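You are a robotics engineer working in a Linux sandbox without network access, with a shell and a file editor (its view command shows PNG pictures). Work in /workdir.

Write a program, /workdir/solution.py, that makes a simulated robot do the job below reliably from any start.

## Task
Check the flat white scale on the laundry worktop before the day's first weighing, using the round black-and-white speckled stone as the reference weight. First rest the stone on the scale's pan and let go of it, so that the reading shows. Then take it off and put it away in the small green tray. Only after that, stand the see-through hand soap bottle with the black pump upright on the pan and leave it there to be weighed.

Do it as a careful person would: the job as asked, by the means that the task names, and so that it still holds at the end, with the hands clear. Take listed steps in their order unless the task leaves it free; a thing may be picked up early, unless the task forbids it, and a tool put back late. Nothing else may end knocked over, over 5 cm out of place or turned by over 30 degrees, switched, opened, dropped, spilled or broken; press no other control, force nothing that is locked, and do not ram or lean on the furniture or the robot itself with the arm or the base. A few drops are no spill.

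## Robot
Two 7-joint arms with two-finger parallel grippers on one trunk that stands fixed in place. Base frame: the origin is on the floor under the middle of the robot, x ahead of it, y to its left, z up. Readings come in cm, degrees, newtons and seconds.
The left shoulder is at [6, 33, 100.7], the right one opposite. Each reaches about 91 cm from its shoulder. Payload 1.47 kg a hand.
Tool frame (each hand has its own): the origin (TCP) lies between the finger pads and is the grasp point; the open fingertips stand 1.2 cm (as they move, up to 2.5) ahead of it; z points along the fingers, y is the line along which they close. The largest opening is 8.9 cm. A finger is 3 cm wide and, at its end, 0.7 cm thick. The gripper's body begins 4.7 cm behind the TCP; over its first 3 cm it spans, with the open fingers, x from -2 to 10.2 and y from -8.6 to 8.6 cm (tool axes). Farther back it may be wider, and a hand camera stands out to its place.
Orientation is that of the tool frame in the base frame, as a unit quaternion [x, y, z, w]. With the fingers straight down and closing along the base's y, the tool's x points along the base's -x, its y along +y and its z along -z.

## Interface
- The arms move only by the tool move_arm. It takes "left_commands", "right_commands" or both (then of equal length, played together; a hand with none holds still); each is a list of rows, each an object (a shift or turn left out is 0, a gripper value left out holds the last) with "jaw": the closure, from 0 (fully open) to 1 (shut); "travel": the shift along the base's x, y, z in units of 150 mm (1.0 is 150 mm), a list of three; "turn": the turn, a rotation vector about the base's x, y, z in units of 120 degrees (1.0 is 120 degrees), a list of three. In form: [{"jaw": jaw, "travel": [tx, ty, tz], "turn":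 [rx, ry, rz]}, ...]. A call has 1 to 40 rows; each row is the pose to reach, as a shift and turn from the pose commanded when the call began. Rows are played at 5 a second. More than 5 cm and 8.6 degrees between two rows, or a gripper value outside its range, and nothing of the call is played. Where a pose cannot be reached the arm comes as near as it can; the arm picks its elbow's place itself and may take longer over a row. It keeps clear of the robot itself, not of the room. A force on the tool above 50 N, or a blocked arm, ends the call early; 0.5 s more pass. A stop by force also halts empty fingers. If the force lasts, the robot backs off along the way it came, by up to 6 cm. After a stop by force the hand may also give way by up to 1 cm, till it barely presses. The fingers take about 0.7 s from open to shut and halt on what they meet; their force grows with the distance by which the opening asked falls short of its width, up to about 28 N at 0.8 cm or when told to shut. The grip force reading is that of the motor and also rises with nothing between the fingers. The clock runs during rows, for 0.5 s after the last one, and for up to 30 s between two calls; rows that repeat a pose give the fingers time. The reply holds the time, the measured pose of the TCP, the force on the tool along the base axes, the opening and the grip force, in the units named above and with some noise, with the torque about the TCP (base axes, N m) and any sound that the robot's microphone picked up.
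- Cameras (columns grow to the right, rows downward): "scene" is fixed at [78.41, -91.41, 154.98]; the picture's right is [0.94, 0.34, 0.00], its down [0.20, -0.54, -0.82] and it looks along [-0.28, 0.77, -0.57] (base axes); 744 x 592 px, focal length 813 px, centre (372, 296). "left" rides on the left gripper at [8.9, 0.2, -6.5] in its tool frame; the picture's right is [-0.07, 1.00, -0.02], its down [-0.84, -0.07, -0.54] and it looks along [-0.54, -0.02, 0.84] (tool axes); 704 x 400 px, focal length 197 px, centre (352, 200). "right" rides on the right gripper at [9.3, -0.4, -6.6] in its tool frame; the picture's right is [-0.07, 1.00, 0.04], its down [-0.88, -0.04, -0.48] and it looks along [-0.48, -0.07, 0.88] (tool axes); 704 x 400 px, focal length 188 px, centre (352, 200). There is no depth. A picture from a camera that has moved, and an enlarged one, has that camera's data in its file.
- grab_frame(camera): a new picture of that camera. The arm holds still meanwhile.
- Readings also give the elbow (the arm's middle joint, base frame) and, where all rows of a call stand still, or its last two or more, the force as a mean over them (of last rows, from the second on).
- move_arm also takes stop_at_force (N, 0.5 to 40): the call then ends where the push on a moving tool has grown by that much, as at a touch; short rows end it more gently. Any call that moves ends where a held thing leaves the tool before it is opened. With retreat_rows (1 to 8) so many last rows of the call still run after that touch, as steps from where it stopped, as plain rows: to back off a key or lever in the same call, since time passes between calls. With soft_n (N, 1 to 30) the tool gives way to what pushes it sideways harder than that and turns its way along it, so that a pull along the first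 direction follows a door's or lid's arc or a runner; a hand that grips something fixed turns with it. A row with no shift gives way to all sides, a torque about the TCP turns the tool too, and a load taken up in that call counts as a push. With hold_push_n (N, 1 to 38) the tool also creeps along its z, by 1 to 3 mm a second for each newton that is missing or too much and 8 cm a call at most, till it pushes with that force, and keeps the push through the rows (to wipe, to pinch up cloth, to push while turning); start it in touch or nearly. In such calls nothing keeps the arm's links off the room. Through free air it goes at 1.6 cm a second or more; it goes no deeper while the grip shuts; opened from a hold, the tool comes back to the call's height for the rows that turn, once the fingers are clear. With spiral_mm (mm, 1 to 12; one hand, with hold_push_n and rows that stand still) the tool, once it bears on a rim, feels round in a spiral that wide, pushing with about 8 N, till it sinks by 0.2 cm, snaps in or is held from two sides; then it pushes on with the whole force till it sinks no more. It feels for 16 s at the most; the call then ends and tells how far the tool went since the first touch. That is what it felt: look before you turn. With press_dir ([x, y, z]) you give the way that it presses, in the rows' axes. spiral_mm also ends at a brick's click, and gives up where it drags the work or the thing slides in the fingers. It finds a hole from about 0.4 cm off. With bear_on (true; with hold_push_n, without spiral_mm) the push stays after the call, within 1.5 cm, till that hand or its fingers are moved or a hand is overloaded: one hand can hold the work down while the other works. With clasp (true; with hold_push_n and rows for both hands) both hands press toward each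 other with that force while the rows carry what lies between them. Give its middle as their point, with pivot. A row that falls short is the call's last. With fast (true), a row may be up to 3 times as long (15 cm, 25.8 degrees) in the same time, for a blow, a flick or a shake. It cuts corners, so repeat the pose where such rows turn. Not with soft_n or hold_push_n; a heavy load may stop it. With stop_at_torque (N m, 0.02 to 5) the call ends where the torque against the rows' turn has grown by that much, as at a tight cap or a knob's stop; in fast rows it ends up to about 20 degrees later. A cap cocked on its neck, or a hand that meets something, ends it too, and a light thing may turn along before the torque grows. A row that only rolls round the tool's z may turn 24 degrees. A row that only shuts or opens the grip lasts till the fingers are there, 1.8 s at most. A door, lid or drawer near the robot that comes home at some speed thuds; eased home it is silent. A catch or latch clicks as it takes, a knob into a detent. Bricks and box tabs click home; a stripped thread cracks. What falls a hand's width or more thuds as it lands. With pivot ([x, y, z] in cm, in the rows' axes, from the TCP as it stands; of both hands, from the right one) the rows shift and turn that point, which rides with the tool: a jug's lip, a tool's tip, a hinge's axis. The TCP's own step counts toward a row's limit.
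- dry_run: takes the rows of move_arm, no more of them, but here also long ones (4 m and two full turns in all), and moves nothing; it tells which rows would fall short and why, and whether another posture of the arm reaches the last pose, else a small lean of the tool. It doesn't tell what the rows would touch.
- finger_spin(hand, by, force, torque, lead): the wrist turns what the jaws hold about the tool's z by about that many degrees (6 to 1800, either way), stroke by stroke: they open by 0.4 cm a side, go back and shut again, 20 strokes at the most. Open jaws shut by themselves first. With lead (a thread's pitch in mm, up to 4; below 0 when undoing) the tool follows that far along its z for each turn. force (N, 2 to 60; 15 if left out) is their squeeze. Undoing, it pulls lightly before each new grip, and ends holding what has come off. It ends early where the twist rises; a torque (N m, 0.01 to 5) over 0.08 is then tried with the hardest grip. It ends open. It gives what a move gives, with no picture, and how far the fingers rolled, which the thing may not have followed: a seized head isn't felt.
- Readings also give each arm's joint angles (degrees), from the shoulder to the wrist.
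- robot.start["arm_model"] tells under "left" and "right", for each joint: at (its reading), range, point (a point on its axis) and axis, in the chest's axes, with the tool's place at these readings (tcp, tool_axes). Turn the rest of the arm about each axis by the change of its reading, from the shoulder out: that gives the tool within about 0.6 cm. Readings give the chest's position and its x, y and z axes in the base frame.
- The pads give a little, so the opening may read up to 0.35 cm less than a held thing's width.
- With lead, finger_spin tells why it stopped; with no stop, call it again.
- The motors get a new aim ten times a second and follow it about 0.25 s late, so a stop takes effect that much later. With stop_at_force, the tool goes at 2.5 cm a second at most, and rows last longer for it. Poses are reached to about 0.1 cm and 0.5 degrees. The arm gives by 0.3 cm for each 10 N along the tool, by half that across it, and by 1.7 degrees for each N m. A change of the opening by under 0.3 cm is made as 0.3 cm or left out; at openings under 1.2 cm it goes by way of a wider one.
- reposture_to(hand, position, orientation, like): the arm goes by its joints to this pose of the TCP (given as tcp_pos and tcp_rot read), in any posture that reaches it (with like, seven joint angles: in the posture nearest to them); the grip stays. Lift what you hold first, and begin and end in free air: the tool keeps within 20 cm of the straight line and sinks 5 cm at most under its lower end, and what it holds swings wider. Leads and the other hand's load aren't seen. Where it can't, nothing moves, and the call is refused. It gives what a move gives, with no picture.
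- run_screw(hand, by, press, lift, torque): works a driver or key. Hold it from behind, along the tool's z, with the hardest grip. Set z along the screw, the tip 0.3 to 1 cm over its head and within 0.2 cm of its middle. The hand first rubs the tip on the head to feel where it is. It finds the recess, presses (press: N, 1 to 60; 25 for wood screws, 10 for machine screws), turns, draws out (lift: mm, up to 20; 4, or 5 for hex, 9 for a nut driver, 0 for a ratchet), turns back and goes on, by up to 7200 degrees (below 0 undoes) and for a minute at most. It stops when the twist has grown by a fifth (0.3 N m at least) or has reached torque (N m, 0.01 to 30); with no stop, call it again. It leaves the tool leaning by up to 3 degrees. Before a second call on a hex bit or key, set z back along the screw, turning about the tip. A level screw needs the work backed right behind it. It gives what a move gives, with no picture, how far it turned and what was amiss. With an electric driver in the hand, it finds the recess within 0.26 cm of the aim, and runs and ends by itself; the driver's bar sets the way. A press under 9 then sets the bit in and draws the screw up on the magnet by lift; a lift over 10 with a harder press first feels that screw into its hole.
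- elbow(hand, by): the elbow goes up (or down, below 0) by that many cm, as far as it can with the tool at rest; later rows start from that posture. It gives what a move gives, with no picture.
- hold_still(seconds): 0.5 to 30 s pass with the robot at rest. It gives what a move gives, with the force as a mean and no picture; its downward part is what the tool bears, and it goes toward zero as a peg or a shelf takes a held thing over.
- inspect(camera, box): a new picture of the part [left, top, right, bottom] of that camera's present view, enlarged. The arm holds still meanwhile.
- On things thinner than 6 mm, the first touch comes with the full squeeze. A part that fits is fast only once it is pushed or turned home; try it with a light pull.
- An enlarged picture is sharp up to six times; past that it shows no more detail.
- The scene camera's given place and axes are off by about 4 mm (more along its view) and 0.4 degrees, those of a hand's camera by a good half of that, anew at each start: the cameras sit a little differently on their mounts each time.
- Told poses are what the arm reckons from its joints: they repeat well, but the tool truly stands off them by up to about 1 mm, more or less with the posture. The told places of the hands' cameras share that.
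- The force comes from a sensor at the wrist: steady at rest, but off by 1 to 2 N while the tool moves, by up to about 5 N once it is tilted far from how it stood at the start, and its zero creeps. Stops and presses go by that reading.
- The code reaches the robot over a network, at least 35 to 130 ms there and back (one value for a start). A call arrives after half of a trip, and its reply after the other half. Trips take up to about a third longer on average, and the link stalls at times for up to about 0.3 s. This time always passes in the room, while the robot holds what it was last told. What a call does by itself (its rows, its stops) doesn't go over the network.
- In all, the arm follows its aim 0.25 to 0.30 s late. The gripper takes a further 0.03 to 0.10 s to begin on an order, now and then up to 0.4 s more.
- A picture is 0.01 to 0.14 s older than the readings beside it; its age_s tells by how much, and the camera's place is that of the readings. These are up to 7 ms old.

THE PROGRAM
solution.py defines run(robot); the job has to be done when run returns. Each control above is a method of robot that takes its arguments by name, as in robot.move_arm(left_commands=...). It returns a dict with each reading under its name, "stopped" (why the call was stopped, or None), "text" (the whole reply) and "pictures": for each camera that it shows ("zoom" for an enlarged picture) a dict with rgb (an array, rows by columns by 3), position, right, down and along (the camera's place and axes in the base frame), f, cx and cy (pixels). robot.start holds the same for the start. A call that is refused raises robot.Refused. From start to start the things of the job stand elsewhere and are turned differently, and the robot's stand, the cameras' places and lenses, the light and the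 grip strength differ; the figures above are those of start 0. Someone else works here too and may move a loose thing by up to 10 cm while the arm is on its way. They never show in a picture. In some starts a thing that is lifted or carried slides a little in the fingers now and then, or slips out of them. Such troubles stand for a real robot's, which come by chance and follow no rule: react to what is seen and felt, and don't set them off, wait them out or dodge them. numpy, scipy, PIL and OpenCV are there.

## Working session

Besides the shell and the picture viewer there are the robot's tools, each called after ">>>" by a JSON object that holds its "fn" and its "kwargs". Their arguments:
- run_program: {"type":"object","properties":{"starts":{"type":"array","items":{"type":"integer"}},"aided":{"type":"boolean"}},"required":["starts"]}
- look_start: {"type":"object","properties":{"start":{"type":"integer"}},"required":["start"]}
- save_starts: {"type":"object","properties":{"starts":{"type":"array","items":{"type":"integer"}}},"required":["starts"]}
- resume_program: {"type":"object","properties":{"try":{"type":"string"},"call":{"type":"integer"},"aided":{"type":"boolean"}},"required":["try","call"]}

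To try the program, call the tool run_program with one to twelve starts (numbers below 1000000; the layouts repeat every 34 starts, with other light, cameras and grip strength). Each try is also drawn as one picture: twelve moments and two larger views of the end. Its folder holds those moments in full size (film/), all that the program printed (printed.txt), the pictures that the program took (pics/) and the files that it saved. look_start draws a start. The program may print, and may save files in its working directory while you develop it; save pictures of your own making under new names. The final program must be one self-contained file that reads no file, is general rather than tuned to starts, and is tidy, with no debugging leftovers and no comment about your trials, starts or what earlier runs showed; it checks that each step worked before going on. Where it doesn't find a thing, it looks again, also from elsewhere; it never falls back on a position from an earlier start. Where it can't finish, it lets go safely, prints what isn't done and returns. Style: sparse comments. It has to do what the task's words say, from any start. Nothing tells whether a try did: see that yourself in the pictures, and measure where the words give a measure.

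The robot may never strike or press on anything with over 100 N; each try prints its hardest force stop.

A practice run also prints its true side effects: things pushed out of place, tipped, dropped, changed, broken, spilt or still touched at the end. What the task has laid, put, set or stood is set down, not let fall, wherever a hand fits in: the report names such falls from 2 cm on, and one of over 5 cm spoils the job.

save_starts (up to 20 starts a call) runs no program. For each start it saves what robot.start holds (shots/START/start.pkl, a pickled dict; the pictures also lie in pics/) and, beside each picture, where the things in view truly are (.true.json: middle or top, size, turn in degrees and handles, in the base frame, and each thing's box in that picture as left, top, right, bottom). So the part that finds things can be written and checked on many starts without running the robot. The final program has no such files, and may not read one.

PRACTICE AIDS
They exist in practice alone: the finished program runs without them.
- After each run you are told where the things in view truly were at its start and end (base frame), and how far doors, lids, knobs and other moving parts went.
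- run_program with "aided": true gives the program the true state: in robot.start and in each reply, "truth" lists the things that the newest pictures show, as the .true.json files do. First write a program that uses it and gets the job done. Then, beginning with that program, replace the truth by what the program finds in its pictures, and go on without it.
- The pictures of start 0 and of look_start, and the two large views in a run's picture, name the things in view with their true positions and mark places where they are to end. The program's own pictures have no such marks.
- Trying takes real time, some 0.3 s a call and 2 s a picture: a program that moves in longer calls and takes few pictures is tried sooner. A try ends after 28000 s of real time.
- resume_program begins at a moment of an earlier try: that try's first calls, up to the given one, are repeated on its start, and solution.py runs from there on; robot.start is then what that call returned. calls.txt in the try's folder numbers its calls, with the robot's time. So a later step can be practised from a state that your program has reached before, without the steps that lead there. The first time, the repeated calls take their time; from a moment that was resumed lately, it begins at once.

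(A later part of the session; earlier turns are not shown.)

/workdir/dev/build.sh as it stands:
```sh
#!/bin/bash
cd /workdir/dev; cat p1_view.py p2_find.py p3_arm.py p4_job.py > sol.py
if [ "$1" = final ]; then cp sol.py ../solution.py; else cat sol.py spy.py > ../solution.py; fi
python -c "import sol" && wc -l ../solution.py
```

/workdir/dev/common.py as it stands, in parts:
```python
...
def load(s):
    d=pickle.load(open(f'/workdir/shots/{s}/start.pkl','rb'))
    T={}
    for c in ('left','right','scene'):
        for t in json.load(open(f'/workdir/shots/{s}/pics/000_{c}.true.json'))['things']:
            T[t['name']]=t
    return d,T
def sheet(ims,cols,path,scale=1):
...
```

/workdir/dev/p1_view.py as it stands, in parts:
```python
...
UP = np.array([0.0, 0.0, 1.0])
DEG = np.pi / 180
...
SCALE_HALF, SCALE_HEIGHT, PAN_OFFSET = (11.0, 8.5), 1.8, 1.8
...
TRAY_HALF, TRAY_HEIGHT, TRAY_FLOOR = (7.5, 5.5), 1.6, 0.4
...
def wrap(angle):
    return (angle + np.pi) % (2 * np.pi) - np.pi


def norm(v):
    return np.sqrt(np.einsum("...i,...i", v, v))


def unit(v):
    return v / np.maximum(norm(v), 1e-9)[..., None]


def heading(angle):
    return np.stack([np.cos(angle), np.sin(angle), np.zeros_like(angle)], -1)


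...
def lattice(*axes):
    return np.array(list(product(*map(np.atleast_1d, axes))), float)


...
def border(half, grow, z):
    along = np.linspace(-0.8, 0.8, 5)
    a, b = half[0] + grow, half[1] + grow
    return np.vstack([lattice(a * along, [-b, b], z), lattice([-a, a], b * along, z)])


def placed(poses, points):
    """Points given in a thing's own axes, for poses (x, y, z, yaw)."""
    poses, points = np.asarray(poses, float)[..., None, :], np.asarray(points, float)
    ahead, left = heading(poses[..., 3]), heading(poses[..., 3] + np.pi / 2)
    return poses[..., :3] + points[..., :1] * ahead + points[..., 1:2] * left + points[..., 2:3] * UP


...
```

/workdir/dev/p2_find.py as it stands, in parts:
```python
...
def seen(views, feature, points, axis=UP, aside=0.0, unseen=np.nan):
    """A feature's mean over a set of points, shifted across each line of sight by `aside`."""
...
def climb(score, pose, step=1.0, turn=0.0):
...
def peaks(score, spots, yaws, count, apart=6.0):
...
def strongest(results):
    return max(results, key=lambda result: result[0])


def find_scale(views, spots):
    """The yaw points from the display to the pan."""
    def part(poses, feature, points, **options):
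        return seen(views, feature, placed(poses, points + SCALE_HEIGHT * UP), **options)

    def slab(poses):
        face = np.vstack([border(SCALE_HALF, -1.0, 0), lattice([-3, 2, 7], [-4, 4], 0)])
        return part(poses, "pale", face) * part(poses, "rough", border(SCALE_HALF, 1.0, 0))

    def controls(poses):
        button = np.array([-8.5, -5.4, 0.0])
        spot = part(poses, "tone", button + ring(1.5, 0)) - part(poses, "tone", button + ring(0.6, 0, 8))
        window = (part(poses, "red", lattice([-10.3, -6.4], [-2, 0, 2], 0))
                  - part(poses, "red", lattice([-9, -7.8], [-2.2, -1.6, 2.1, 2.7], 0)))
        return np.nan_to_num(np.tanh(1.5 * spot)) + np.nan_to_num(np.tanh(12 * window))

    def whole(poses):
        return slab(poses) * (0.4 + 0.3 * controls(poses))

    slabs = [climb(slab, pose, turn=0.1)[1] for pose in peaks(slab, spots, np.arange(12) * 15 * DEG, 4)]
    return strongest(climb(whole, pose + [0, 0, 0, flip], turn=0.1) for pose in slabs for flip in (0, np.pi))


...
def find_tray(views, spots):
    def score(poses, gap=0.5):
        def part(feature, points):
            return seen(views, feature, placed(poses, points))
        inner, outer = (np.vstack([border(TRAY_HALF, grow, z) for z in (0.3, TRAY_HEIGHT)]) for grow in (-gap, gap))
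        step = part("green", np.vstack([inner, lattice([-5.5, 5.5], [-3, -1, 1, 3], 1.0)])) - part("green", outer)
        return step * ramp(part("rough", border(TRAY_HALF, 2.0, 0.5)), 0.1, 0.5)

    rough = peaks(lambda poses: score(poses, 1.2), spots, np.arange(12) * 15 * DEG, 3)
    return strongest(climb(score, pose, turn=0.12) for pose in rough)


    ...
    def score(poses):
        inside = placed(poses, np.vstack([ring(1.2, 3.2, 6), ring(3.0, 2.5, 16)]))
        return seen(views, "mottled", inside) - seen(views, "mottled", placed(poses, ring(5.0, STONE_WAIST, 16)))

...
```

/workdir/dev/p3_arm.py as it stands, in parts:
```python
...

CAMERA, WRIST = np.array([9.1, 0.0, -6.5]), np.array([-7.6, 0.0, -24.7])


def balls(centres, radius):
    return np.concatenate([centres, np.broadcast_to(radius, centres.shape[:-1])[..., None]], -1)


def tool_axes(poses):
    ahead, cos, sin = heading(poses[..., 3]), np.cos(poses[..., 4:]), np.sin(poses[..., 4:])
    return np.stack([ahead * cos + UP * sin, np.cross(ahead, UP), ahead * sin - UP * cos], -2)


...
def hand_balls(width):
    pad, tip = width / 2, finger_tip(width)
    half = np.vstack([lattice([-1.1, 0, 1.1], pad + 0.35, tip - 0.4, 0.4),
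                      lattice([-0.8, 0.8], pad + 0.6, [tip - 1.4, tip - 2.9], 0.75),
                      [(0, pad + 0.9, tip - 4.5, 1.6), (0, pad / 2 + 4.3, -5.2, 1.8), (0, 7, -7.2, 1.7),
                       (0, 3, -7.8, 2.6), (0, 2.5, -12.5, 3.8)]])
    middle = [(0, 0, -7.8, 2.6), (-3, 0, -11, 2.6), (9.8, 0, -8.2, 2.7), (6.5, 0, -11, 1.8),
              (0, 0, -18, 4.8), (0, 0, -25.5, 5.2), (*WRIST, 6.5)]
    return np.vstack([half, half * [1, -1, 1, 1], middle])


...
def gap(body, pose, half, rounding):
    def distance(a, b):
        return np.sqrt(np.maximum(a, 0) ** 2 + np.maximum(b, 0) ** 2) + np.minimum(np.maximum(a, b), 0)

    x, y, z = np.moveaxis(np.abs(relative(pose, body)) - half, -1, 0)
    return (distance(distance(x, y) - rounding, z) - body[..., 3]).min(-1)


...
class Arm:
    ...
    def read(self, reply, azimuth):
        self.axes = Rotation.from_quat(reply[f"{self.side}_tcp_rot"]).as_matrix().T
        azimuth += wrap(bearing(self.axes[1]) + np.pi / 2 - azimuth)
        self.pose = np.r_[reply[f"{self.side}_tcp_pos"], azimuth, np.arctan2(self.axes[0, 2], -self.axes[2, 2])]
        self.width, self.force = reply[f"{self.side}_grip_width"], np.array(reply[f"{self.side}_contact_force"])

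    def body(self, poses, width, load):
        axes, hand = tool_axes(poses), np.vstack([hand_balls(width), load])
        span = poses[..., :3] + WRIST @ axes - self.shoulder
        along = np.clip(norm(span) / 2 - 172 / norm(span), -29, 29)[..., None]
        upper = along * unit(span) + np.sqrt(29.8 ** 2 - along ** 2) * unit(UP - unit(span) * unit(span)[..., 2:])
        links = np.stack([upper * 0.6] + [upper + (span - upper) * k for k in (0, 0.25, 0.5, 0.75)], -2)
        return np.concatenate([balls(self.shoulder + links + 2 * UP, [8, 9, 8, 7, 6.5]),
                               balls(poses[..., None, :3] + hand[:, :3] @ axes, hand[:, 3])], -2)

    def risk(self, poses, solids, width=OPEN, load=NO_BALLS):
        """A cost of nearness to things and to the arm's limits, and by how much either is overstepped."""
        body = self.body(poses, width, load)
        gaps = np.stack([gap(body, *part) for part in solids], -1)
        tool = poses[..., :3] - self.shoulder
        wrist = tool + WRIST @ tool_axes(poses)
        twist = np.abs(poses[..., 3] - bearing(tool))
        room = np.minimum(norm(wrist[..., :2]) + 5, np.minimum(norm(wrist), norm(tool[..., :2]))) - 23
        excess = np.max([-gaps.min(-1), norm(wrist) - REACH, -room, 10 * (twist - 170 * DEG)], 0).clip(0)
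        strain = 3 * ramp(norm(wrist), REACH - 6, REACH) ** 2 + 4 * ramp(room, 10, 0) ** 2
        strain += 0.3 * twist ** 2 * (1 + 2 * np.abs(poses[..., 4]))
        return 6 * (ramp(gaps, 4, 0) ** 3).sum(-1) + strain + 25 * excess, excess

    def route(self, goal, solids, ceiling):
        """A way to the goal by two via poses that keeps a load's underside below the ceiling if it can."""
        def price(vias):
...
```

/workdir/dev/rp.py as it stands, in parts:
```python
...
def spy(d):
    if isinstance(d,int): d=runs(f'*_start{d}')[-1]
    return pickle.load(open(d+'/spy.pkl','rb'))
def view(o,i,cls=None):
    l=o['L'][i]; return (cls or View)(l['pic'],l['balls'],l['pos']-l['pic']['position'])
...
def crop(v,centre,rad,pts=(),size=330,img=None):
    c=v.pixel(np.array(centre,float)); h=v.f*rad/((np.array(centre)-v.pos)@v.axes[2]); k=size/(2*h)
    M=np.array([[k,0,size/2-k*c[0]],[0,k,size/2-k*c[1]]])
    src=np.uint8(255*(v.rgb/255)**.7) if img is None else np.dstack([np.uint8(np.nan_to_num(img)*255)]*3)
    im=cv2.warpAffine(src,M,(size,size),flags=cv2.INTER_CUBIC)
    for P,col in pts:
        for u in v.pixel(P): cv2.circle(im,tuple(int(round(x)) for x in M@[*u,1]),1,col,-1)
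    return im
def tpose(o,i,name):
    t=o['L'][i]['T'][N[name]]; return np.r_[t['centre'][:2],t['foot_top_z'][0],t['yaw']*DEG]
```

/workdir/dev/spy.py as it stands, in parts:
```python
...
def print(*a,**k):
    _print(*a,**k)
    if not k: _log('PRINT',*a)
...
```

```bash
cd /workdir/dev && cat p4_job.py; cat spy.py
```

```text
# ---------------------------------------------------------------- the job

ATTEMPTS, CARRY_HEIGHT = 10, 4.0
LEEWAY = {"scale": (3.5, 3.5), "tray": (3.8, 2.0)}
FINDERS = {"scale": (find_scale, 0.4), "tray": (find_tray, 0.4), "bottle": (find_bottle, 0.3), "stone": (find_stone, 0.3)}
SHAPES = {
    "stone": balls(ring(STONE_RADIUS - STONE_WAIST, STONE_WAIST, 6), STONE_WAIST),
    "bottle": np.vstack([balls(ring(2.2, 1.0, 8), 1.0), lattice(0, 0, [4, 8, 12], 3.3), [(0, 0, 18.5, 2.0)],
                         balls(ring(NOZZLE_LENGTH - 1, 19.8, 10), 1.0)]),
}

# `height` is the grip's above the thing's foot; `tilt` and `retreat` (ahead, left, up) hold where it is set down.
Hold = namedtuple("Hold", "height tilt retreat load")
Held = namedtuple("Held", "name hold width origin")
Grasps = namedtuple("Grasps", "poses widths costs approach hold")


def hold_of(name, height, tilt):
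    axes = tool_axes(np.array([0, 0, 0, 0, tilt]))
    load = balls((SHAPES[name][:, :3] - height * UP) @ axes.T, SHAPES[name][:, 3])
    return Hold(height, tilt, 7 * UP if name == "stone" else -10 * axes[2], load)


def stone_grasps(rim):
    """Grips across the stone's waist, with the fingertips just off the ground."""
    azimuths = np.arange(36) * 10 * DEG
    across = heading(azimuths + np.pi / 2)
    extent = (rim - rim.mean(0)) @ across.T
    widths, middles = np.ptp(extent, axis=0), rim.mean(0) + across * (extent.max(0) + extent.min(0))[:, None] / 2
    along = (rim - rim.mean(0)) @ heading(azimuths).T
    middles += heading(azimuths) * (along.max(0) + along.min(0))[:, None] / 2
    for tilt, (spare, extra) in product(np.array([0, 10, 20, 30, 40, 48, 56]) * DEG, [(0.45, 0), (0.85, 4.5)]):
        height = spare + finger_tip(widths.min()) * np.cos(tilt) + 1.5 * np.sin(tilt)
        poses = np.c_[middles + (height - STONE_WAIST) * UP, azimuths, np.full(36, tilt)]
        costs = extra + 4 * tilt ** 2 + 5 * (widths - widths.min()) + 10 * (widths - widths.min()) ** 2
        yield Grasps(poses, widths, costs, 7 * UP, hold_of("stone", height, tilt))


def bottle_grasps(pose, lying):
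    """Grips below the bottle's shoulder, at tilts that keep the hand and its camera off the pump."""
    for tilt in np.array([66, 72] if lying else [52, 57, 62, 67]) * DEG:
        hold = hold_of("bottle", 12.4, tilt)
        if lying:
            poses, approach = lattice(*placed(pose, [[hold.height, 0, 3.1]])[0], pose[3], tilt - np.pi / 2), 9 * UP
        else:
            poses, approach = lattice(*pose[:3] + hold.height * UP, np.arange(36) * 10 * DEG, tilt), hold.retreat
        yield Grasps(poses, np.full(len(poses), 2.1 * BOTTLE_RADIUS), 100 * (tilt - 59 * DEG) ** 2, approach, hold)


class Job:
    def __init__(self, robot):
        self.robot, self.arms, self.arm = robot, [Arm(robot, "left"), Arm(robot, "right")], None
        self.scene_error, self.held, self.way_out, self.surveyed = np.zeros(3), None, None, False
        self.failed, self.false_stones = [], []
        views = {name: View(pic, self.robot_balls()) for name, pic in robot.start["pictures"].items()}
        self.room = Room(find_edge(views.values(), USUAL_LEVEL))
        for name in FINDERS:
            self.find(name, [views["scene"]], self.room.spots(np.zeros(3), 120, 2.0))

    def robot_balls(self):
        return np.vstack([arm.body(arm.pose, arm.width, arm.load) for arm in self.arms])

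    def scene_view(self):
        return View(self.robot.grab_frame(camera="scene")["pictures"]["scene"], self.robot_balls(), self.scene_error)

    def hand_view(self):
        pic = self.robot.grab_frame(camera=self.arm.side)["pictures"][self.arm.side]
        return View(pic, self.robot_balls(), self.arm.camera_error @ self.arm.axes)

    def close_up(self, point, radius):
        pic = self.robot.start["pictures"][self.arm.side]
        mounted = Rotation.from_quat(self.robot.start[f"{self.arm.side}_tcp_rot"])
        at_start = mounted.apply(self.arm.axes @ (point - self.arm.pose[:3])) + self.robot.start[f"{self.arm.side}_tcp_pos"]
        size = np.array(pic["rgb"].shape[1::-1])
        half = size * min(pic["f"] * radius / norm(at_start - pic["position"]) / size[1], 0.49)
        centre = np.clip(Picture(pic).pixel(at_start), half + 1, size - half - 1)
        zoom = self.robot.inspect(camera=self.arm.side, box=np.r_[centre - half, centre + half].astype(int).tolist())
        return Picture(zoom["pictures"]["zoom"], self.robot_balls(), self.arm.camera_error @ self.arm.axes)

    def find(self, name, views, spots):
        finder, needed = FINDERS[name]
        if name in SHAPES:
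            spots = self.room.grounded(spots)
        for place in self.false_stones if name == "stone" else []:
            spots = spots[norm(spots - place[:3]) > 6]
        score, pose = finder(views, spots)
        lying = name == "bottle" and score < needed
        if lying:
            score, pose = finder(views, spots, lying)
        if score >= needed:
            self.room.things[name] = pose
            self.room.lying = lying if name == "bottle" else self.room.lying
        return score >= needed

    def track(self, name, views, tolerance=0.0):
        """How far the thing is from where it was last seen; None if it doesn't show near there."""
        before = self.room.things[name]
        if not self.find(name, views, self.room.spots(before, 14, 1.0)):
            return None
        shift = norm((self.room.things[name] - before)[:2])
        if shift < tolerance:
            self.room.things[name] = before
        return shift * (shift >= tolerance)

    def refresh(self, views, but):
        return {name: self.track(name, views, 1.5) for name in FINDERS if name != but}

    def travel(self, goal):
        path = self.arm.route(goal, self.room.solids(self.held and self.held.name), self.room.worktop[2] + CARRY_HEIGHT)
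        if not self.arm.reaches(path):
            raise Setback("the way is out of the arm's reach")
        self.arm.follow(path, 1.3 if self.held else 3.5)

    def engage(self, arm):
        """Park the other arm, and turn this one's camera away from the robot."""
        idle, high = next(other for other in self.arms if other is not arm), self.room.worktop[2] + 30
        outward = np.sign(idle.shoulder[1]) * 30 * DEG
        parked = np.r_[idle.shoulder + 27 * heading(outward) + 21 * UP, outward, 0]
        if self.arm:
            self.travel(parked)
        else:
            parked[3] += idle.pose[3] - bearing(idle.pose[:3] - idle.shoulder)
            idle.follow([shifted(idle.pose, up=max(high - idle.pose[2], 0)), parked])
        raised = shifted(arm.pose, up=max(high - 1 - arm.pose[2], 0))
        arm.follow([raised, np.r_[raised[:3], bearing(raised[:3] - arm.shoulder), 0]])
        self.arm, self.surveyed = arm, False

    def look_at(self, point, distance, tilt, azimuth=None):
        """Bring the point into the part of the hand's picture that the fingers leave free."""
        radial = bearing(point - self.arm.shoulder)
        azimuth = self.arm.pose[3] if azimuth is None else radial + wrap(azimuth - radial)
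        options = lattice(np.arange(-8, 9) * 15 * DEG, np.arange(-1, 3) * 10 * DEG, np.arange(-1, 2) * 10 * DEG, [0.9, 1, 1.15])
        poses = np.c_[np.zeros((len(options), 3)), options[:, :2] + [radial, tilt]]
        sight = tool_axes(poses - np.outer(options[:, 2] + 20 * DEG, [0, 0, 0, 0, 1]))[:, 2]
        poses[:, :3] = point - distance * options[:, 3:] * sight - CAMERA @ tool_axes(poses)
        cost, excess = self.arm.risk(poses, self.room.solids())
        cost += 1.5 * (poses[:, 3] - azimuth) ** 2 + 20 * ((options[:, 1] - options[:, 2]) ** 2 + options[:, 2] ** 2)
        cost += 40 * (options[:, 3] - 1) ** 2
        for _ in range(8):
            best = cost.argmin()
            if excess[best] == 0 and self.arm.reaches([poses[best]]):
                return self.travel(poses[best])
            cost += 10 * ramp(norm(poses[:, 3:] - poses[best, 3:]), 0.4, 0)
        raise Setback("no place to look from")

    def survey(self, margin=12):
        """Look along the worktop for its height, the things of the job and what stands in the way."""
        room = self.room
        laterals = [relative(room.worktop, place)[1] for place in room.things.values() or [self.arm.shoulder]]
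        own = relative(room.worktop, self.arm.shoulder)[1]
        low, high = np.clip([min(laterals) - margin, max(laterals) + margin], own - 90, own + 90)
        points = placed(room.worktop, lattice(25, np.linspace(low, high, max(4, int((high - low) / 22) + 1)), 0))
        if norm(points[-1] - self.arm.pose[:3]) < norm(points[0] - self.arm.pose[:3]):
            points = points[::-1]
        shots = []
        for point in points:
            self.look_at(point, 45, 48 * DEG, room.worktop[3])
            shots.append((self.hand_view(), self.arm.pose[:3], self.arm.axes))
        error = camera_error(shots, self.arm.width)
        self.arm.camera_error = self.arm.camera_error + error
        for view, _, axes in shots:
            view.pos += error @ axes
        views, scene = [shot[0] for shot in shots], self.scene_view()

        lateral = (low + high) / 2
        room.worktop = find_edge(views + [scene], find_level(views, room.worktop, lateral))
        self.scene_error += scene_error(scene, views, room.worktop, lateral)
        spots = room.spots(points.mean(0), (high - low) / 2 + 30, 2.0)
        found = [name for name in FINDERS if self.find(name, views, spots)]
        self.map_obstacles(views, lateral)
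        return found

    def map_obstacles(self, views, lateral):
        room = self.room
        spots = placed(room.worktop, lattice(np.arange(16, 50, 1.5), lateral + np.arange(-80, 80, 1.5), 0))
        room.dispensers = [pose for score, pose in find_dispensers(views, spots, room.worktop[3]) if score > 0.42]
        grid = placed(room.worktop, lattice(np.arange(3, 53, 0.5), lateral + np.arange(-60, 60, 0.5), 0))
        free = room.grounded(grid)[:, 2] == room.worktop[2]
        for part in (part for name in room.things for part in room.shape(name)):
            free &= gap(balls(grid[:, None], 0), *part) > 1.5
        room.clutter = [solid(pose, (*-half - 0.5, -5), (*half + 0.5, top + 1 if top < 12 else 25), 0.5 + half.min() / 2)
                        for pose, half, top in find_clutter(views, grid.reshape(100, -1, 3), free.reshape(100, -1))]

    def search(self, names):
        for margin in (12, 25, 50):
            found = self.survey(margin)
            names = [name for name in names if name not in found]
            if not names:
                return
        raise Setback(f"the {names[0]} is not to be seen")

    def locate(self, name):
        """See the thing from close by, wherever it has got to."""
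        for _ in range(4):
            foot = self.room.things[name][:3]
            if name == "stone":
                self.look_at(foot, 21, 20 * DEG)
            elif self.room.lying:
                self.look_at(placed(self.room.things[name], [[10, 0, 0]])[0], 28, 25 * DEG)
            else:
                self.look_at(foot + 10 * UP, 29, 58 * DEG)
            views = [self.hand_view(), self.scene_view()]
            self.refresh(views, name)
            shift = self.track(name, views[:1])
            if shift is None and self.track(name, views[1:]) in (None, 0):
                self.search([name])
            elif shift is not None and shift < 3:
                return
        raise Setback(f"the {name} doesn't show clearly")

    def measure_stone(self):
        pose, middle, pictures = self.room.things["stone"], self.arm.pose, []
        for left in (-2.5, 2.5):
            self.arm.follow([shifted(middle, left=left)])
            pictures.append(self.close_up(pose[:3], 8.5))
        sharpness, rim = stone_outline(*pictures, pose)
        if sharpness < 0.35:
            raise Setback("the stone's outline is unclear")
        self.room.things["stone"] = np.r_[(rim.max(0) + rim.min(0))[:2] / 2, pose[2:]]
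        return rim

    def rate(self, arm, poses, way, solids):
        """The cost of working at these poses and of the straight way in and out."""
        steps = np.stack([shifted(poses, *way * share) for share in (0, 0.3, 0.65, 1)])
        cost, excess = arm.risk(steps, solids)
        cost = (cost[0] + cost.mean(0)) / 2 + 1000 * (excess.max(0) > 0.8)
        for pose in self.failed:
            cost += 20 * ramp(norm((poses - pose) * [1, 1, 1, 12, 12]), 6, 1)
        return cost

    def placements(self, arm, hold, seat, solids):
        poses = lattice(*seat + hold.height * UP, bearing(seat - arm.shoulder) + np.arange(-12, 13) * 10 * DEG, hold.tilt)
        return poses, self.rate(arm, poses, hold.retreat, solids)

    def choose_grasp(self, name, families, seat):
        solids = self.room.solids(name)
        for _ in range(8):
            options = []
            for arm, grasps in product(self.arms, families):
                poses, radial = grasps.poses.copy(), bearing(grasps.poses[0, :3] - arm.shoulder)
                poses[:, 3] = radial + wrap(poses[:, 3] - radial)
                ends, end_costs = self.placements(arm, grasps.hold, seat, solids)
                costs = grasps.costs + self.rate(arm, poses, grasps.approach, solids) + 15 * (arm is not self.arm)
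                costs = costs[:, None] + end_costs + 0.5 * np.abs(poses[:, 3:4] - ends[:, 3])
                i, k = np.unravel_index(costs.argmin(), costs.shape)
                options.append((-costs[i, k], arm, grasps, poses[i], grasps.widths[i], ends[k]))
            merit, arm, grasps, pose, width, end = strongest(options)
            if merit < -1000:
                break
            if arm is not self.arm:
                self.engage(arm)
                raise Setback(f"the {name} is better reached by the {arm.side} arm")
            way = [shifted(pose, *grasps.approach), pose]
            if arm.reaches(way + [shifted(pose, up=4), shifted(end, up=3), end, shifted(end, *grasps.hold.retreat)]):
                return grasps, pose, width
            self.failed.append(end if arm.reaches(way) else pose)
        raise Setback(f"no safe grasp of the {name}")

    def pick(self, name, target):
        room, arm = self.room, self.arm
        families = stone_grasps(self.measure_stone()) if name == "stone" else bottle_grasps(room.things[name], room.lying)
        place = room.things[name]
        grasps, pose, width = self.choose_grasp(name, list(families), room.seat(target))
        self.travel(shifted(pose, *grasps.approach))
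        self.way_out = grasps.approach
        for share, step, touch in ((0.6, 1.5, None), (0, 0.5, 5)):
            if self.track(name, [self.hand_view()], 1.8) != 0:
                raise Setback(f"the {name} is no longer where it was")
            if arm.follow([shifted(pose, *grasps.approach * share)], step, touch) and norm((arm.pose - pose)[:3]) > 0.5:
                self.failed.append(pose)
                raise Setback(f"the hand met something on its way to the {name}")
        empty = arm.force[2]
        arm.grip(0)
        if abs(arm.width - width) > 1.1:
            raise Setback(f"the fingers missed the {name}")
        arm.load, self.held = grasps.hold.load, Held(name, grasps.hold, arm.width, place[:3])
        arm.follow([shifted(arm.pose, up=1.5)], 0.5)
        if empty - arm.force[2] < 1.2:
            raise Setback(f"the {name} didn't come up")

    def carry(self, seat):
        """Bring what is held to just above the seat, and give the pose at which it will touch."""
        name, hold = self.held[:2]
        for _ in range(4):
            poses, costs = self.placements(self.arm, hold, seat, self.room.solids(name))
            pose = poses[np.argmin(costs + 0.5 * np.abs(poses[:, 3] - self.arm.pose[3]))]
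            try:
                self.travel(shifted(pose, up=self.room.worktop[2] + CARRY_HEIGHT - seat[2]))
                return pose
            except Setback:
                if not self.holding():
                    raise Setback(f"the {name} slipped from the fingers") from None
                self.failed.append(pose)
        raise Setback(f"no way to carry the {name}")

    def holding(self):
        self.arm.settle()
        return self.held is not None and self.arm.width > self.held.width - 1.5

    def set_down(self, pose):
        arm = self.arm
        for force in (3.5, 5):
            arm.follow([shifted(pose, up=-1.5)], 0.25, force)
            if arm.pose[2] < pose[2] + 0.5:
                break
        self.way_out = self.held.hold.retreat
        self.let_go()

    def let_go(self):
        arm = self.arm
        if self.held:
            self.room.things[self.held.name] = np.r_[self.room.grounded(arm.pose[:3]), 0]
            self.room.lying &= self.held.name != "bottle"
        arm.grip(min(self.held.width + 1.1, OPEN) if self.held and self.held.name == "stone" else OPEN)
        way, arm.load, self.held, self.way_out = self.way_out, NO_BALLS, None, None
        if way is not None:
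            arm.follow([shifted(arm.pose, *way)], 1.2)
            arm.grip(OPEN)

    def put(self, name, target):
        self.refresh([self.hand_view(), self.scene_view()], name)
        for _ in range(3):
            pose = self.carry(self.room.seat(target))
            if not self.refresh([self.hand_view(), self.scene_view()], name)[target]:
                break
        self.set_down(pose)

    def free_hand(self):
        """Put back what is still held, and back away."""
        with suppress(Setback, self.robot.Refused):
            if self.holding():
                pose = np.r_[self.room.grounded(self.arm.pose[:3]) + self.held.hold.height * UP, self.arm.pose[3:]]
                with suppress(Setback):
                    pose = self.carry(self.held.origin)
                self.set_down(np.r_[self.arm.pose[:2], pose[2], self.arm.pose[3:]])
            else:
                self.let_go()

    def rests_on(self, name, target):
        offset = relative(np.r_[self.room.seat(target), self.room.things[target][3]], self.room.things[name])
        return (np.abs(offset[:2]) < LEEWAY[target]).all() and not (name == "bottle" and self.room.lying)

    def await_reading(self):
        scale = self.room.things["scale"]
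        display = placed(scale, [DISPLAY])[0]
        for turn in (0, 0.6, -0.6):
            self.look_at(display, 32, 40 * DEG, scale[3] + turn)
            self.robot.hold_still(seconds=2)
            if shows_weight(self.close_up(display, 5), scale):
                return
        print("The scale's display could not be read.")

    def transfer(self, name, target):
        for _ in range(ATTEMPTS):
            try:
                if not self.surveyed:
                    self.search(list(FINDERS))
                    self.surveyed = True
                self.locate(name)
                if self.rests_on(name, target):
                    return self.await_reading() if target == "scale" else None
                self.pick(name, target)
                self.put(name, target)
            except (Setback, self.robot.Refused) as setback:
                print(f"Trying again: {setback}.")
                self.free_hand()
        raise Setback("too many setbacks")


def run(robot):
    job = Job(robot)
    places = np.array([pose[:3] for pose in job.room.things.values()] or [job.room.worktop[:3]])
    job.engage(min(job.arms, key=lambda arm: np.median(norm(places - arm.shoulder))))
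    job.transfer("stone", "scale")
    job.transfer("stone", "tray")
    job.surveyed = False
    job.transfer("bottle", "scale")
    print("Done.")


# ======== dev only
import pickle as _pk, time as _tm, traceback as _tb
np.set_printoptions(precision=1,suppress=True,linewidth=200)
_N=dict(scale='bench scale',tray='trinket tray',stone='massage stone',bottle='hand soap bottle')
_T={}; _L=[]; _ALL={}; _LOG=open('log.txt','w'); _S=dict(t=0); _J=[]
def _log(*a): print('%5.1f'%_S['t'],*a,file=_LOG,flush=True)
def _deg(p): return np.r_[p[:3],np.degrees(p[3:])]
def _note(r):
    for t in r.get('truth',[]):
        o=_T.get(t['name']); _T[t['name']]=t; _ALL[(t['name'],tuple(np.round(np.array(t.get('centre',t.get('top')))/3)))]=t
        if o and t['name'] in _N.values() and (norm(np.subtract(o['centre'],t['centre']))>.15 or abs(o['tilt']-t['tilt'])>1): _log('   TRUE',t['name'],t['centre'],t['yaw'],t['tilt'],t['foot_top_z'])
class _Spy:
    def __init__(s,r): s._r=r; s.start=r.start; s.Refused=r.Refused; _note(r.start)
    def __getattr__(s,n):
        def f(**k):
            r=getattr(s._r,n)(**k); _S['t']=r.get('time',_S['t']); _note(r)
            side='left' if 'left_commands' in k else 'right'
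            if n=='move_arm': _log('move',side[0],len(k[side+'_commands']),np.array(r[side+'_tcp_pos']),'F',r[side+'_contact_force'],'w',r[side+'_grip_width'],'q',np.array(r[side+'_joint angles']).astype(int),(r['stopped'] or '')[:110])
            if n=='dry_run' and 'short' in r['text']: _log('dry',r['text'][:200])
            return r
        return f
_pi=Picture.__init__
def _pinit(s,pic,robot_balls=(),error=0.0):
    _pi(s,pic,robot_balls,error)
    if len(robot_balls):
        s.id=len(_L); _L.append(dict(pic=pic,balls=robot_balls,pos=s.pos,T=dict(_T),by=[f.name for f in _tb.extract_stack()[-5:-1]]))
Picture.__init__=_pinit
_F=[]
def _wrapf(name,f):
    def g(views,spots,*a):
        v,p=f(views,spots,*a); t=_T.get(_N[name]); _F.append((name,[w.id for w in views],spots,a,v,p))
        _log('find',name,a,[w.id for w in views],'%.2f'%v,_deg(p),'err %s'%np.round(p[:3]-[*t['centre'][:2],t['foot_top_z'][0]],2).tolist() if t else ''); return v,p
    return g
for _k,(_f,*_n) in list(FINDERS.items()): FINDERS[_k]=(_wrapf(_k,_f),*_n)
_so=stone_outline
def stone_outline(a,b,p):
    v,rim=_so(a,b,p); t=_T.get(_N['stone']); w=np.ptp(rim@heading(np.arange(18)*10*DEG).T,axis=0); c=(rim.max(0)+rim.min(0))/2; _F.append(('rim',[a.id,b.id],p,(),v,rim))
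    _log('outline %.2f w %.2f %.2f'%(v,w.min(),w.max()),c,np.round(c-t['centre'],2).tolist() if t else ''); return v,rim
_ji=Job.__init__
def _jinit(s,r): _J.append(s); _ji(s,r)
Job.__init__=_jinit
_rt=Arm.route
def _route(s,goal,*a):
    _log('route',_deg(s.pose),'->',_deg(goal)); return _rt(s,goal,*a)
Arm.route=_route
_cg=Job.choose_grasp
def _choose(s,*a):
    g,p,w=_cg(s,*a); _log('GRASP',_deg(p),'w %.2f h %.2f'%(w,g.hold.height),'rate',s.rate(s.arm,p[None],g.approach,s.room.solids(a[0]))); return g,p,w
Job.choose_grasp=_choose
_print=print
def print(*a,**k):
    _print(*a,**k)
    if not k: _log('PRINT',*a)
_run=run
def run(robot):
    try: _run(_Spy(robot))
    finally:
        room=vars(_J[0].room) if _J and hasattr(_J[0],'room') else None
        _pk.dump(dict(L=_L,F=_F,truth=list(_ALL.values()),room=room),open('spy.pkl','wb')); _log('cpu',_tm.process_time())
```

```bash
cd /workdir/dev && cat sm.py rp.py t_re.py lg.sh t_map.py t_fk.py; ls ../runs | tail -20; df -h /workdir | tail -1
```

```text
import sys,glob,re,os,numpy as np
pat=sys.argv[1] if len(sys.argv)>1 else sorted(glob.glob('/workdir/runs/*'))[-1].split('/')[-1][:3]
for d in sorted(glob.glob(f'/workdir/runs/{pat}*'),key=lambda d:int(d.split('start')[-1])):
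    L=open(d+'/log.txt').read().splitlines(); out=[]
    for l in L:
        t=l[6:]; t=re.sub(r'\s+',' ',t)
        if t.startswith('outline'): out.append('o'+t[8:12]+t[t.rindex('['):].replace(' ',''))
        if t.startswith('GRASP'): v=re.findall(r'-?[\d.]+',t); out.append('G(az%.0f t%.0f r%s)'%(float(v[3]),float(v[4]),v[-1]))
        if t.startswith('dry'): out.append('dry')
        if t.startswith('PRINT'): out.append('@'+l[:5].strip()+' '+t[6:].replace('Trying again: ','')[:60])
    print(d.split('start')[-1],L[-1][:5].strip()+'s',' '.join(out))
from common import *; import sys,time
from sol import *
np.set_printoptions(precision=1,suppress=True,linewidth=200)
N=dict(scale='bench scale',tray='trinket tray',stone='massage stone',bottle='hand soap bottle')
def runs(pat='*'): return sorted(os.path.dirname(f) for f in glob.glob(f'/workdir/runs/{pat}/spy.pkl'))
def spy(d):
    if isinstance(d,int): d=runs(f'*_start{d}')[-1]
    return pickle.load(open(d+'/spy.pkl','rb'))
def view(o,i,cls=None):
    l=o['L'][i]; return (cls or View)(l['pic'],l['balls'],l['pos']-l['pic']['position'])
def shown(v):
    im=v.rgb.astype(np.uint8).copy(); e=cv2.Canny(v.hidden.astype(np.uint8)*255,50,100)>0; im[e]=(255,0,0); return im
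def survey_ids(o):
    out=[]
    for f in o['F']:
        if f[0]=='scale' and len(f[1])>=3 and f[1] not in out: out.append(f[1])
    return out
if __name__=='__main__':
    o=spy(int(sys.argv[1])); ids=list(map(int,sys.argv[2:]))
    sheet([cv2.resize(im,None,fx=400/im.shape[0],fy=400/im.shape[0],interpolation=cv2.INTER_AREA) for im in [shown(view(o,i,Picture)) for i in ids]],2,'a.png',.8)
def crop(v,centre,rad,pts=(),size=330,img=None):
    c=v.pixel(np.array(centre,float)); h=v.f*rad/((np.array(centre)-v.pos)@v.axes[2]); k=size/(2*h)
    M=np.array([[k,0,size/2-k*c[0]],[0,k,size/2-k*c[1]]])
    src=np.uint8(255*(v.rgb/255)**.7) if img is None else np.dstack([np.uint8(np.nan_to_num(img)*255)]*3)
    im=cv2.warpAffine(src,M,(size,size),flags=cv2.INTER_CUBIC)
    for P,col in pts:
        for u in v.pixel(P): cv2.circle(im,tuple(int(round(x)) for x in M@[*u,1]),1,col,-1)
    return im
def tpose(o,i,name):
    t=o['L'][i]['T'][N[name]]; return np.r_[t['centre'][:2],t['foot_top_z'][0],t['yaw']*DEG]
# t_re.py thing pattern... : rerun logged finds
from rp import *
name=sys.argv[1]; R={}
for d in sum([runs(p+'*') for p in sys.argv[2:]],[]):
    o=spy(d); C={}; s=int(d.split('start')[-1]); last=None
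    for n,ids,spots,a,v0,p0 in [(f[0],j,*f[2:]) for f in o['F'] for j in ([f[1][:1],f[1][1:]] if len(f[1])==2 else [f[1]])]:
        if n!=name or a: continue
        l=o['L'][ids[0]]; ctx=[b for b in l['by'] if b in ('survey','locate','pick','put','approach')]; ctx=(ctx[-1] if ctx else 'start')+('S' if l['pic']['f']>400 else '')
        t=o['L'][ids[-1]]['T'].get(N[name])
        if not t or t['tilt']>3: continue
        V=[view(o,i) for i in ids]; v,p=FINDERS[name][0](V,spots); e=(p[:3]-t['centre'])*(1-UP)
        if ctx[:4] in('pick','appr') and last==ids[0]-1: ctx+='near'
        last=ids[0]; fw=unit(np.cross(UP,V[0].axes[0]))
        R.setdefault(ctx,[]).append((s,ids[0],v,e@fw,np.cross(fw,e)[2],p[2]-t['foot_top_z'][0]))
np.set_printoptions(precision=2)
for k,r in R.items():
    r=np.array(r); ok=r[:,2]>=FINDERS[name][1]; E=np.hypot(r[:,3],r[:,4])
    print(k,len(r),'score',np.percentile(r[:,2],[0,10,50]),'low',(~ok).sum(),'fw %.2f±%.2f lat %.2f±%.2f'%(r[ok,3].mean(),r[ok,3].std(),r[ok,4].mean(),r[ok,4].std()),'worst',[(int(x[0]),int(x[1]),round(float(x[2]),2),round(float(e),1)) for x,e in sorted(zip(r[ok],E[ok]),key=lambda z:-z[1])[:3]],'lowest',[(int(x[0]),int(x[1])) for x in r[np.argsort(r[:,2])[:3]]])
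#!/bin/bash
# lg.sh start from to [exclude]
awk -v a=$2 -v b=$3 '$1>=a && $1<=b' $(ls -d /workdir/runs/*_start$1 | tail -1)/log.txt | grep -Ev "${4:-XXXX}" | sed 's/  */ /g; s/\[ /[/g; s/() //; s/, /,/g' | cut -c1-${5:-200}
from rp import *
ims=[]
for s in sys.argv[1:]:
    o=spy(int(s)); ids=survey_ids(o)[0]; V=[view(o,i) for i in ids]; W=o['room']['worktop']; T=o['L'][ids[-1]]['T']
    lat=relative(W,T['bench scale']['centre'])[1]
    sc=View(o['L'][ids[-1]+1]['pic'],o['L'][ids[-1]+1]['balls'])
    D=find_dispensers(V,placed(W,lattice(np.arange(16,50,1.5),lat+np.arange(-80,61,1.5),0)),W[3]); taps=[t['centre'] for t in o['truth'] if t['name'].endswith('tap')]
    print(s,'scene',scene_error(sc,V,W,lat),[(round(float(v),2),min([relative(p,t)[:2] for t in taps] or [np.ones(2)*99],key=norm)) for v,p in D])
    for v in V[:2]: ims.append(np.uint8(np.nan_to_num(v.foreign)*255))
sheet(ims,2,'a.png')
from rp import *; import re
d,_=load(0); R=[]
for f in sum([sorted(glob.glob(f'/workdir/runs/{p}*/log.txt')) for p in sys.argv[1:]],[]):
    for l in open(f):
        m=re.search(r'move (.) .* q \[([^\]]*)\]',l)
        if not m: continue
        M=d['arm_model']['left' if m[1]=='l' else 'right']; q=np.array(m[2].split(),float)
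        P=np.array(M['point']+[M['tcp']]); A=np.array(M['axis']+M['tool_axes'])
        for i,c in enumerate((q-M['at'])*DEG):
            t=Rotation.from_rotvec(A[i]*c); P[i:]=P[i]+t.apply(P[i:]-P[i]); A[i:]=t.apply(A[i:])
        P-=P[0]; ax=A[7:]; fl=P[7]-24.7*ax[2]
        w0=P[7]+np.array([-7.6,0,-24.7])@ax; w1=fl+7.6*unit(ax[2]*(fl@ax[2])-fl)
        span=w1; along=np.clip(norm(span)/2-172/norm(span),-29,29); e=along*unit(span)+np.sqrt(29.8**2-along**2)*unit(UP-unit(span)*unit(span)[2])
        R.append((norm(w0-P[4]),norm(w1-P[4]),(w1-P[4])[2],norm(e-P[3]),(e-P[3])[2],norm(P[4]),norm(w1),q[3],q[5]))
R=np.array(R); print(np.percentile(R,[0,5,50,95,100],axis=0)); print(np.percentile(R[R[:,5]>45],[0,5,50,95,100],axis=0))
007_start120
008_start103
008_start109
008_start112
008_start113
008_start120
008_start123
008_start127
008_start128
009_start0
010_start0
011_start0
012_start0
013_start1
014_start2
014_start3
014_start4
014_start5
014_start6
014_start7
/dev/vda        252G  2.9G   79G   4% /
```

```bash
cd /workdir/dev && mkdir -p bak1 && cp p*.py spy.py bak1/ && python - <<'E'
import re
def sub(f,a,b):
    s=open(f).read(); assert s.count(a)==1,(f,a,s.count(a)); open(f,'w').write(s.replace(a,b))
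# scale search
sub('p2_find.py','''    def slab(poses):
        face = np.vstack([border(SCALE_HALF, -1.0, 0), lattice([-3, 2, 7], [-4, 4], 0)])
        return part(poses, "pale", face) * part(poses, "rough", border(SCALE_HALF, 1.0, 0))
''','''    def slab(poses, margin=1.0):
        face = np.vstack([border(SCALE_HALF, -margin, 0), lattice([-3, 2, 7], [-4, 4], 0)])
        return part(poses, "pale", face) * part(poses, "rough", border(SCALE_HALF, margin, 0))
''')
sub('p2_find.py','''    slabs = [climb(slab, pose, turn=0.1)[1] for pose in peaks(slab, spots, np.arange(12) * 15 * DEG, 4)]
''','''    guesses = peaks(lambda poses: slab(poses, 2.2), spots, np.arange(12) * 15 * DEG, 5)
    slabs = [strongest(climb(slab, pose + [0, 0, 0, turn], turn=0.1) for turn in np.arange(4) * np.pi / 4)[1]
             for pose in guesses]
''')
sub('p2_find.py','''    def score(poses, gap=0.5):
        def part(feature, points):
            return seen(views, feature, placed(poses, points))
        inner, outer = (np.vstack([border(TRAY_HALF, grow, z) for z in (0.3, TRAY_HEIGHT)]) for grow in (-gap, gap))
''','''    def score(poses, margin=0.5):
        def part(feature, points):
            return seen(views, feature, placed(poses, points))
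        inner, outer = (np.vstack([border(TRAY_HALF, grow, z) for z in (0.3, TRAY_HEIGHT)])
                        for grow in (-margin, margin))
''')
sub('p2_find.py','''    rough = peaks(lambda poses: score(poses, 1.2), spots, np.arange(12) * 15 * DEG, 3)
    return strongest(climb(score, pose, turn=0.12) for pose in rough)''','''    guesses = peaks(lambda poses: score(poses, 1.2), spots, np.arange(12) * 15 * DEG, 3)
    return strongest(climb(score, pose, turn=0.12) for pose in guesses)''')
# wrist
sub('p3_arm.py','''CAMERA, WRIST = np.array([9.1, 0.0, -6.5]), np.array([-7.6, 0.0, -24.7])
''','''CAMERA = np.array([9.1, 0.0, -6.5])
HAND_LENGTH, WRIST_OFFSET, UPPER_ARM, FOREARM = 24.7, 7.6, 29.8, 35.1
''')
sub('p3_arm.py','''(0, 0, -18, 4.8), (0, 0, -25.5, 5.2), (*WRIST, 6.5)]''','''(0, 0, -18, 4.8), (0, 0, -25.5, 5.2)]''')
s=open('p3_arm.py').read()
a=s.index('        self.width, self.force = reply'); b=s.index('    def risk(')
s=s[:a]+'''        self.width, self.force = reply[f"{self.side}_grip_width"], np.array(reply[f"{self.side}_contact_force"])
        offset = WRIST_OFFSET * heading(np.pi - reply[f"{self.side}_joint angles"][6] * DEG) - HAND_LENGTH * UP
        self.joints = np.array(reply[f"{self.side}_elbow"]), self.pose[:3] + offset @ self.axes

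    def likely_joints(self, poses):
        """Where the elbow and the wrist will be."""
        fingers = tool_axes(poses)[..., 2, :]
        span = poses[..., :3] - HAND_LENGTH * fingers - self.shoulder
        span = span + WRIST_OFFSET * unit(np.cross(fingers, np.cross(fingers, span)))
        length, line = norm(span)[..., None], unit(span)
        along = np.clip((length + (UPPER_ARM ** 2 - FOREARM ** 2) / length) / 2, -29, 29)
        upper = along * line + np.sqrt(UPPER_ARM ** 2 - along ** 2) * unit(UP - line * line[..., 2:])
        return self.shoulder + upper, self.shoulder + span

    def body(self, poses, joints, width, load):
        (elbow, wrist), hand = joints, np.vstack([hand_balls(width), load])
        links = [0.4 * self.shoulder + 0.6 * elbow] + [elbow + (wrist - elbow) * k for k in (0, 0.25, 0.5, 0.75)]
        return np.concatenate([balls(np.stack([link + 2 * UP for link in links] + [wrist], -2), [8, 9, 8, 7, 6.5, 6.5]),
                               balls(poses[..., None, :3] + hand[:, :3] @ tool_axes(poses), hand[:, 3])], -2)

    def silhouette(self):
        """Balls that cover the arm and its load in a picture."""
        body = self.body(self.pose, self.joints, self.width, self.load[self.load[:, 3] > 1])
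        return body + np.outer(body[:, 3] > 5, [0, 0, 0, 2.5])

'''+s[b:]
open('p3_arm.py','w').write(s)
sub('p3_arm.py','''        body = self.body(poses, width, load)
        gaps = np.stack([gap(body, *part) for part in solids], -1)
        tool = poses[..., :3] - self.shoulder
        wrist = tool + WRIST @ tool_axes(poses)
''','''        joints = self.likely_joints(poses)
        body = self.body(poses, joints, width, load)
        gaps = np.stack([gap(body, *part) for part in solids], -1)
        tool, wrist = poses[..., :3] - self.shoulder, joints[1] - self.shoulder
''')
sub('p4_job.py','arm.body(arm.pose, arm.width, arm.load) for','arm.silhouette() for')
E
grep -n "REACH" p*.py; ./build.sh; python t_re.py scale 013 014; python t_re.py tray 013 014; python t_re.py stone 013 014
```

```text
p1_view.py:17:OPEN, REACH = 8.9, 64.2
p3_arm.py:152:        excess = np.max([-gaps.min(-1), norm(wrist) - REACH, -room, 10 * (twist - 170 * DEG)], 0).clip(0)
p3_arm.py:153:        strain = 3 * ramp(norm(wrist), REACH - 6, REACH) ** 2 + 4 * ramp(room, 10, 0) ** 2
1083 ../solution.py
startS 5 score [0.49 0.55 0.95] low 0 fw 0.37±1.16 lat 0.39±0.49 worst [(4, 0, 0.95, 1.8), (7, 0, 0.49, 1.5), (1, 0, 0.97, 1.2)] lowest [(7, 0), (6, 0), (5, 0)]
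survey 16 score [0.78 0.79 0.87] low 0 fw -0.00±0.30 lat 0.13±0.25 worst [(1, 3, 0.93, 0.9), (1, 33, 0.93, 0.7), (4, 8, 0.88, 0.6)] lowest [(6, 46), (6, 3), (2, 33)]
locate 60 score [0.21 0.52 0.83] low 4 fw -0.04±0.24 lat 0.04±0.20 worst [(1, 31, 0.69, 1.0), (1, 21, 0.82, 0.8), (7, 31, 0.4, 0.6)] lowest [(1, 8), (4, 37), (2, 8)]
locateS 60 score [0.28 0.49 0.82] low 2 fw -0.06±0.49 lat 0.08±0.59 worst [(4, 15, 0.42, 3.4), (6, 27, 0.49, 2.1), (3, 55, 0.53, 1.2)] lowest [(2, 32), (2, 22), (1, 39)]
put 42 score [-1.   -1.    0.27] low 28 fw -0.22±1.61 lat 0.36±0.86 worst [(4, 20, 0.42, 5.5), (2, 29, 0.49, 3.8), (7, 27, 0.45, 1.2)] lowest [(1, 44), (1, 42), (2, 44)]
putS 42 score [0.21 0.45 0.83] low 4 fw -0.07±0.39 lat 0.21±0.42 worst [(3, 15, 0.52, 1.7), (2, 15, 0.44, 1.1), (1, 15, 0.97, 0.9)] lowest [(6, 57), (2, 30), (4, 21)]
startS 7 score [0.57 0.59 0.64] low 0 fw 0.57±1.28 lat 0.31±0.78 worst [(7, 0, 0.57, 2.1), (3, 0, 0.69, 2.0), (1, 0, 0.62, 1.9)] lowest [(7, 0), (6, 0), (1, 0)]
survey 16 score [0.57 0.6  0.66] low 0 fw 0.04±0.30 lat 0.08±0.13 worst [(1, 3, 0.65, 0.8), (1, 33, 0.57, 0.7), (4, 8, 0.74, 0.5)] lowest [(1, 33), (3, 33), (5, 33)]
locate 60 score [0.02 0.31 0.54] low 18 fw 0.07±0.34 lat -0.06±0.44 worst [(1, 21, 0.86, 2.1), (7, 50, 0.51, 1.4), (1, 46, 0.67, 1.1)] lowest [(1, 8), (3, 21), (6, 12)]
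locateS 60 score [0.29 0.45 0.59] low 3 fw -0.45±0.86 lat -0.13±0.45 worst [(1, 39, 0.52, 3.8), (3, 32, 0.46, 2.9), (3, 39, 0.46, 1.8)] lowest [(6, 40), (1, 22), (1, 47)]
put 42 score [-1.  -1.   0.6] low 18 fw -0.12±1.80 lat -0.74±1.96 worst [(6, 56, 0.41, 11.3), (3, 29, 0.54, 3.3), (1, 29, 0.81, 3.2)] lowest [(1, 42), (4, 58), (4, 50)]
putS 42 score [0.03 0.4  0.63] low 5 fw -0.32±0.88 lat -0.08±0.40 worst [(3, 30, 0.66, 2.9), (5, 28, 0.65, 2.0), (3, 63, 0.45, 1.8)] lowest [(1, 45), (1, 43), (1, 28)]
startS 7 score [0.72 0.76 0.81] low 0 fw 0.00±1.57 lat 0.57±0.59 worst [(7, 0, 0.78, 3.0), (1, 0, 0.72, 2.3), (6, 0, 0.81, 2.3)] lowest [(1, 0), (7, 0), (4, 0)]
survey 16 score [0.61 0.67 0.75] low 0 fw 0.08±0.42 lat -0.13±0.55 worst [(5, 33, 0.72, 1.3), (1, 3, 0.71, 1.2), (6, 46, 0.61, 1.0)] lowest [(6, 46), (6, 41), (3, 33)]
locate 60 score [0.45 0.71 0.85] low 0 fw -0.68±1.40 lat 1.26±11.09 worst [(6, 52, 0.52, 64.6), (6, 60, 0.45, 56.9), (5, 62, 0.73, 4.2)] lowest [(6, 60), (6, 52), (7, 42)]
pick 14 score [0.81 0.83 0.9 ] low 0 fw 0.15±0.29 lat -0.03±0.37 worst [(3, 12, 0.84, 0.8), (1, 25, 0.81, 0.8), (2, 12, 0.9, 0.6)] lowest [(1, 25), (2, 25), (4, 31)]
picknear 14 score [0.68 0.75 0.88] low 0 fw 0.06±0.30 lat -0.11±0.47 worst [(1, 26, 0.75, 0.9), (7, 13, 0.76, 0.8), (3, 13, 0.87, 0.7)] lowest [(1, 13), (1, 26), (4, 32)]
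locateS 30 score [0.31 0.67 0.78] low 0 fw 2.88±13.80 lat -0.55±1.56 worst [(6, 53, 0.31, 55.0), (6, 61, 0.32, 54.6), (1, 47, 0.68, 1.9)] lowest [(6, 53), (6, 61), (1, 39)]
put 14 score [-1.  -1.  -0.5] low 13 fw 2.15±0.00 lat 0.85±0.00 worst [(7, 46, 0.75, 2.3)] lowest [(1, 42), (4, 50), (4, 48)]
putS 14 score [0.   0.12 0.78] low 2 fw 8.77±20.34 lat -1.16±2.19 worst [(6, 57, 0.33, 54.6), (6, 59, 0.31, 54.6), (3, 63, 0.8, 1.6)] lowest [(1, 43), (1, 45), (6, 59)]
```

```bash
cd /workdir/dev && cat > t_tr.py <<'E'
from rp import *
ims=[]
for s,i in [tuple(map(int,a.split(','))) for a in sys.argv[1:]]:
    o=spy(s); v=view(o,i); t=tpose(o,i,'tray'); spots=t[:3]+lattice(np.arange(-12,12.1),np.arange(-12,12.1),0)
    sc,p=find_tray([v],spots); print(s,i,round(sc,2),p[:3]-t[:3],np.degrees(wrap(2*(p[3]-t[3]))/2))
    pts=[(placed(q,border(TRAY_HALF,0,TRAY_HEIGHT)),c) for q,c in((t,(255,0,0)),(p,(0,0,255)))]
    ims+=[crop(v,t[:3],14,pts,260),crop(v,t[:3],14,pts,260,np.where(v.hidden,.4,v.green))]
sheet(ims,4,'a.png')
E
python t_tr.py 1,29 3,29 3,30 1,39 1,21 3,32
```

```text
1 29 0.84 [0.8 3.8 0. ] 87.55422480477826
3 29 0.54 [-0.4 -3.3  0. ] -84.56225322921506
3 30 0.66 [-0.2  2.9  0. ] -0.5381679559045861
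1 39 0.55 [-3.   0.1  0. ] 89.7429586587029
1 21 0.86 [-0.4 -1.9  0. ] -88.9678863022527
3 32 0.47 [0.1 2.9 0. ] -3.1566201561774236
```

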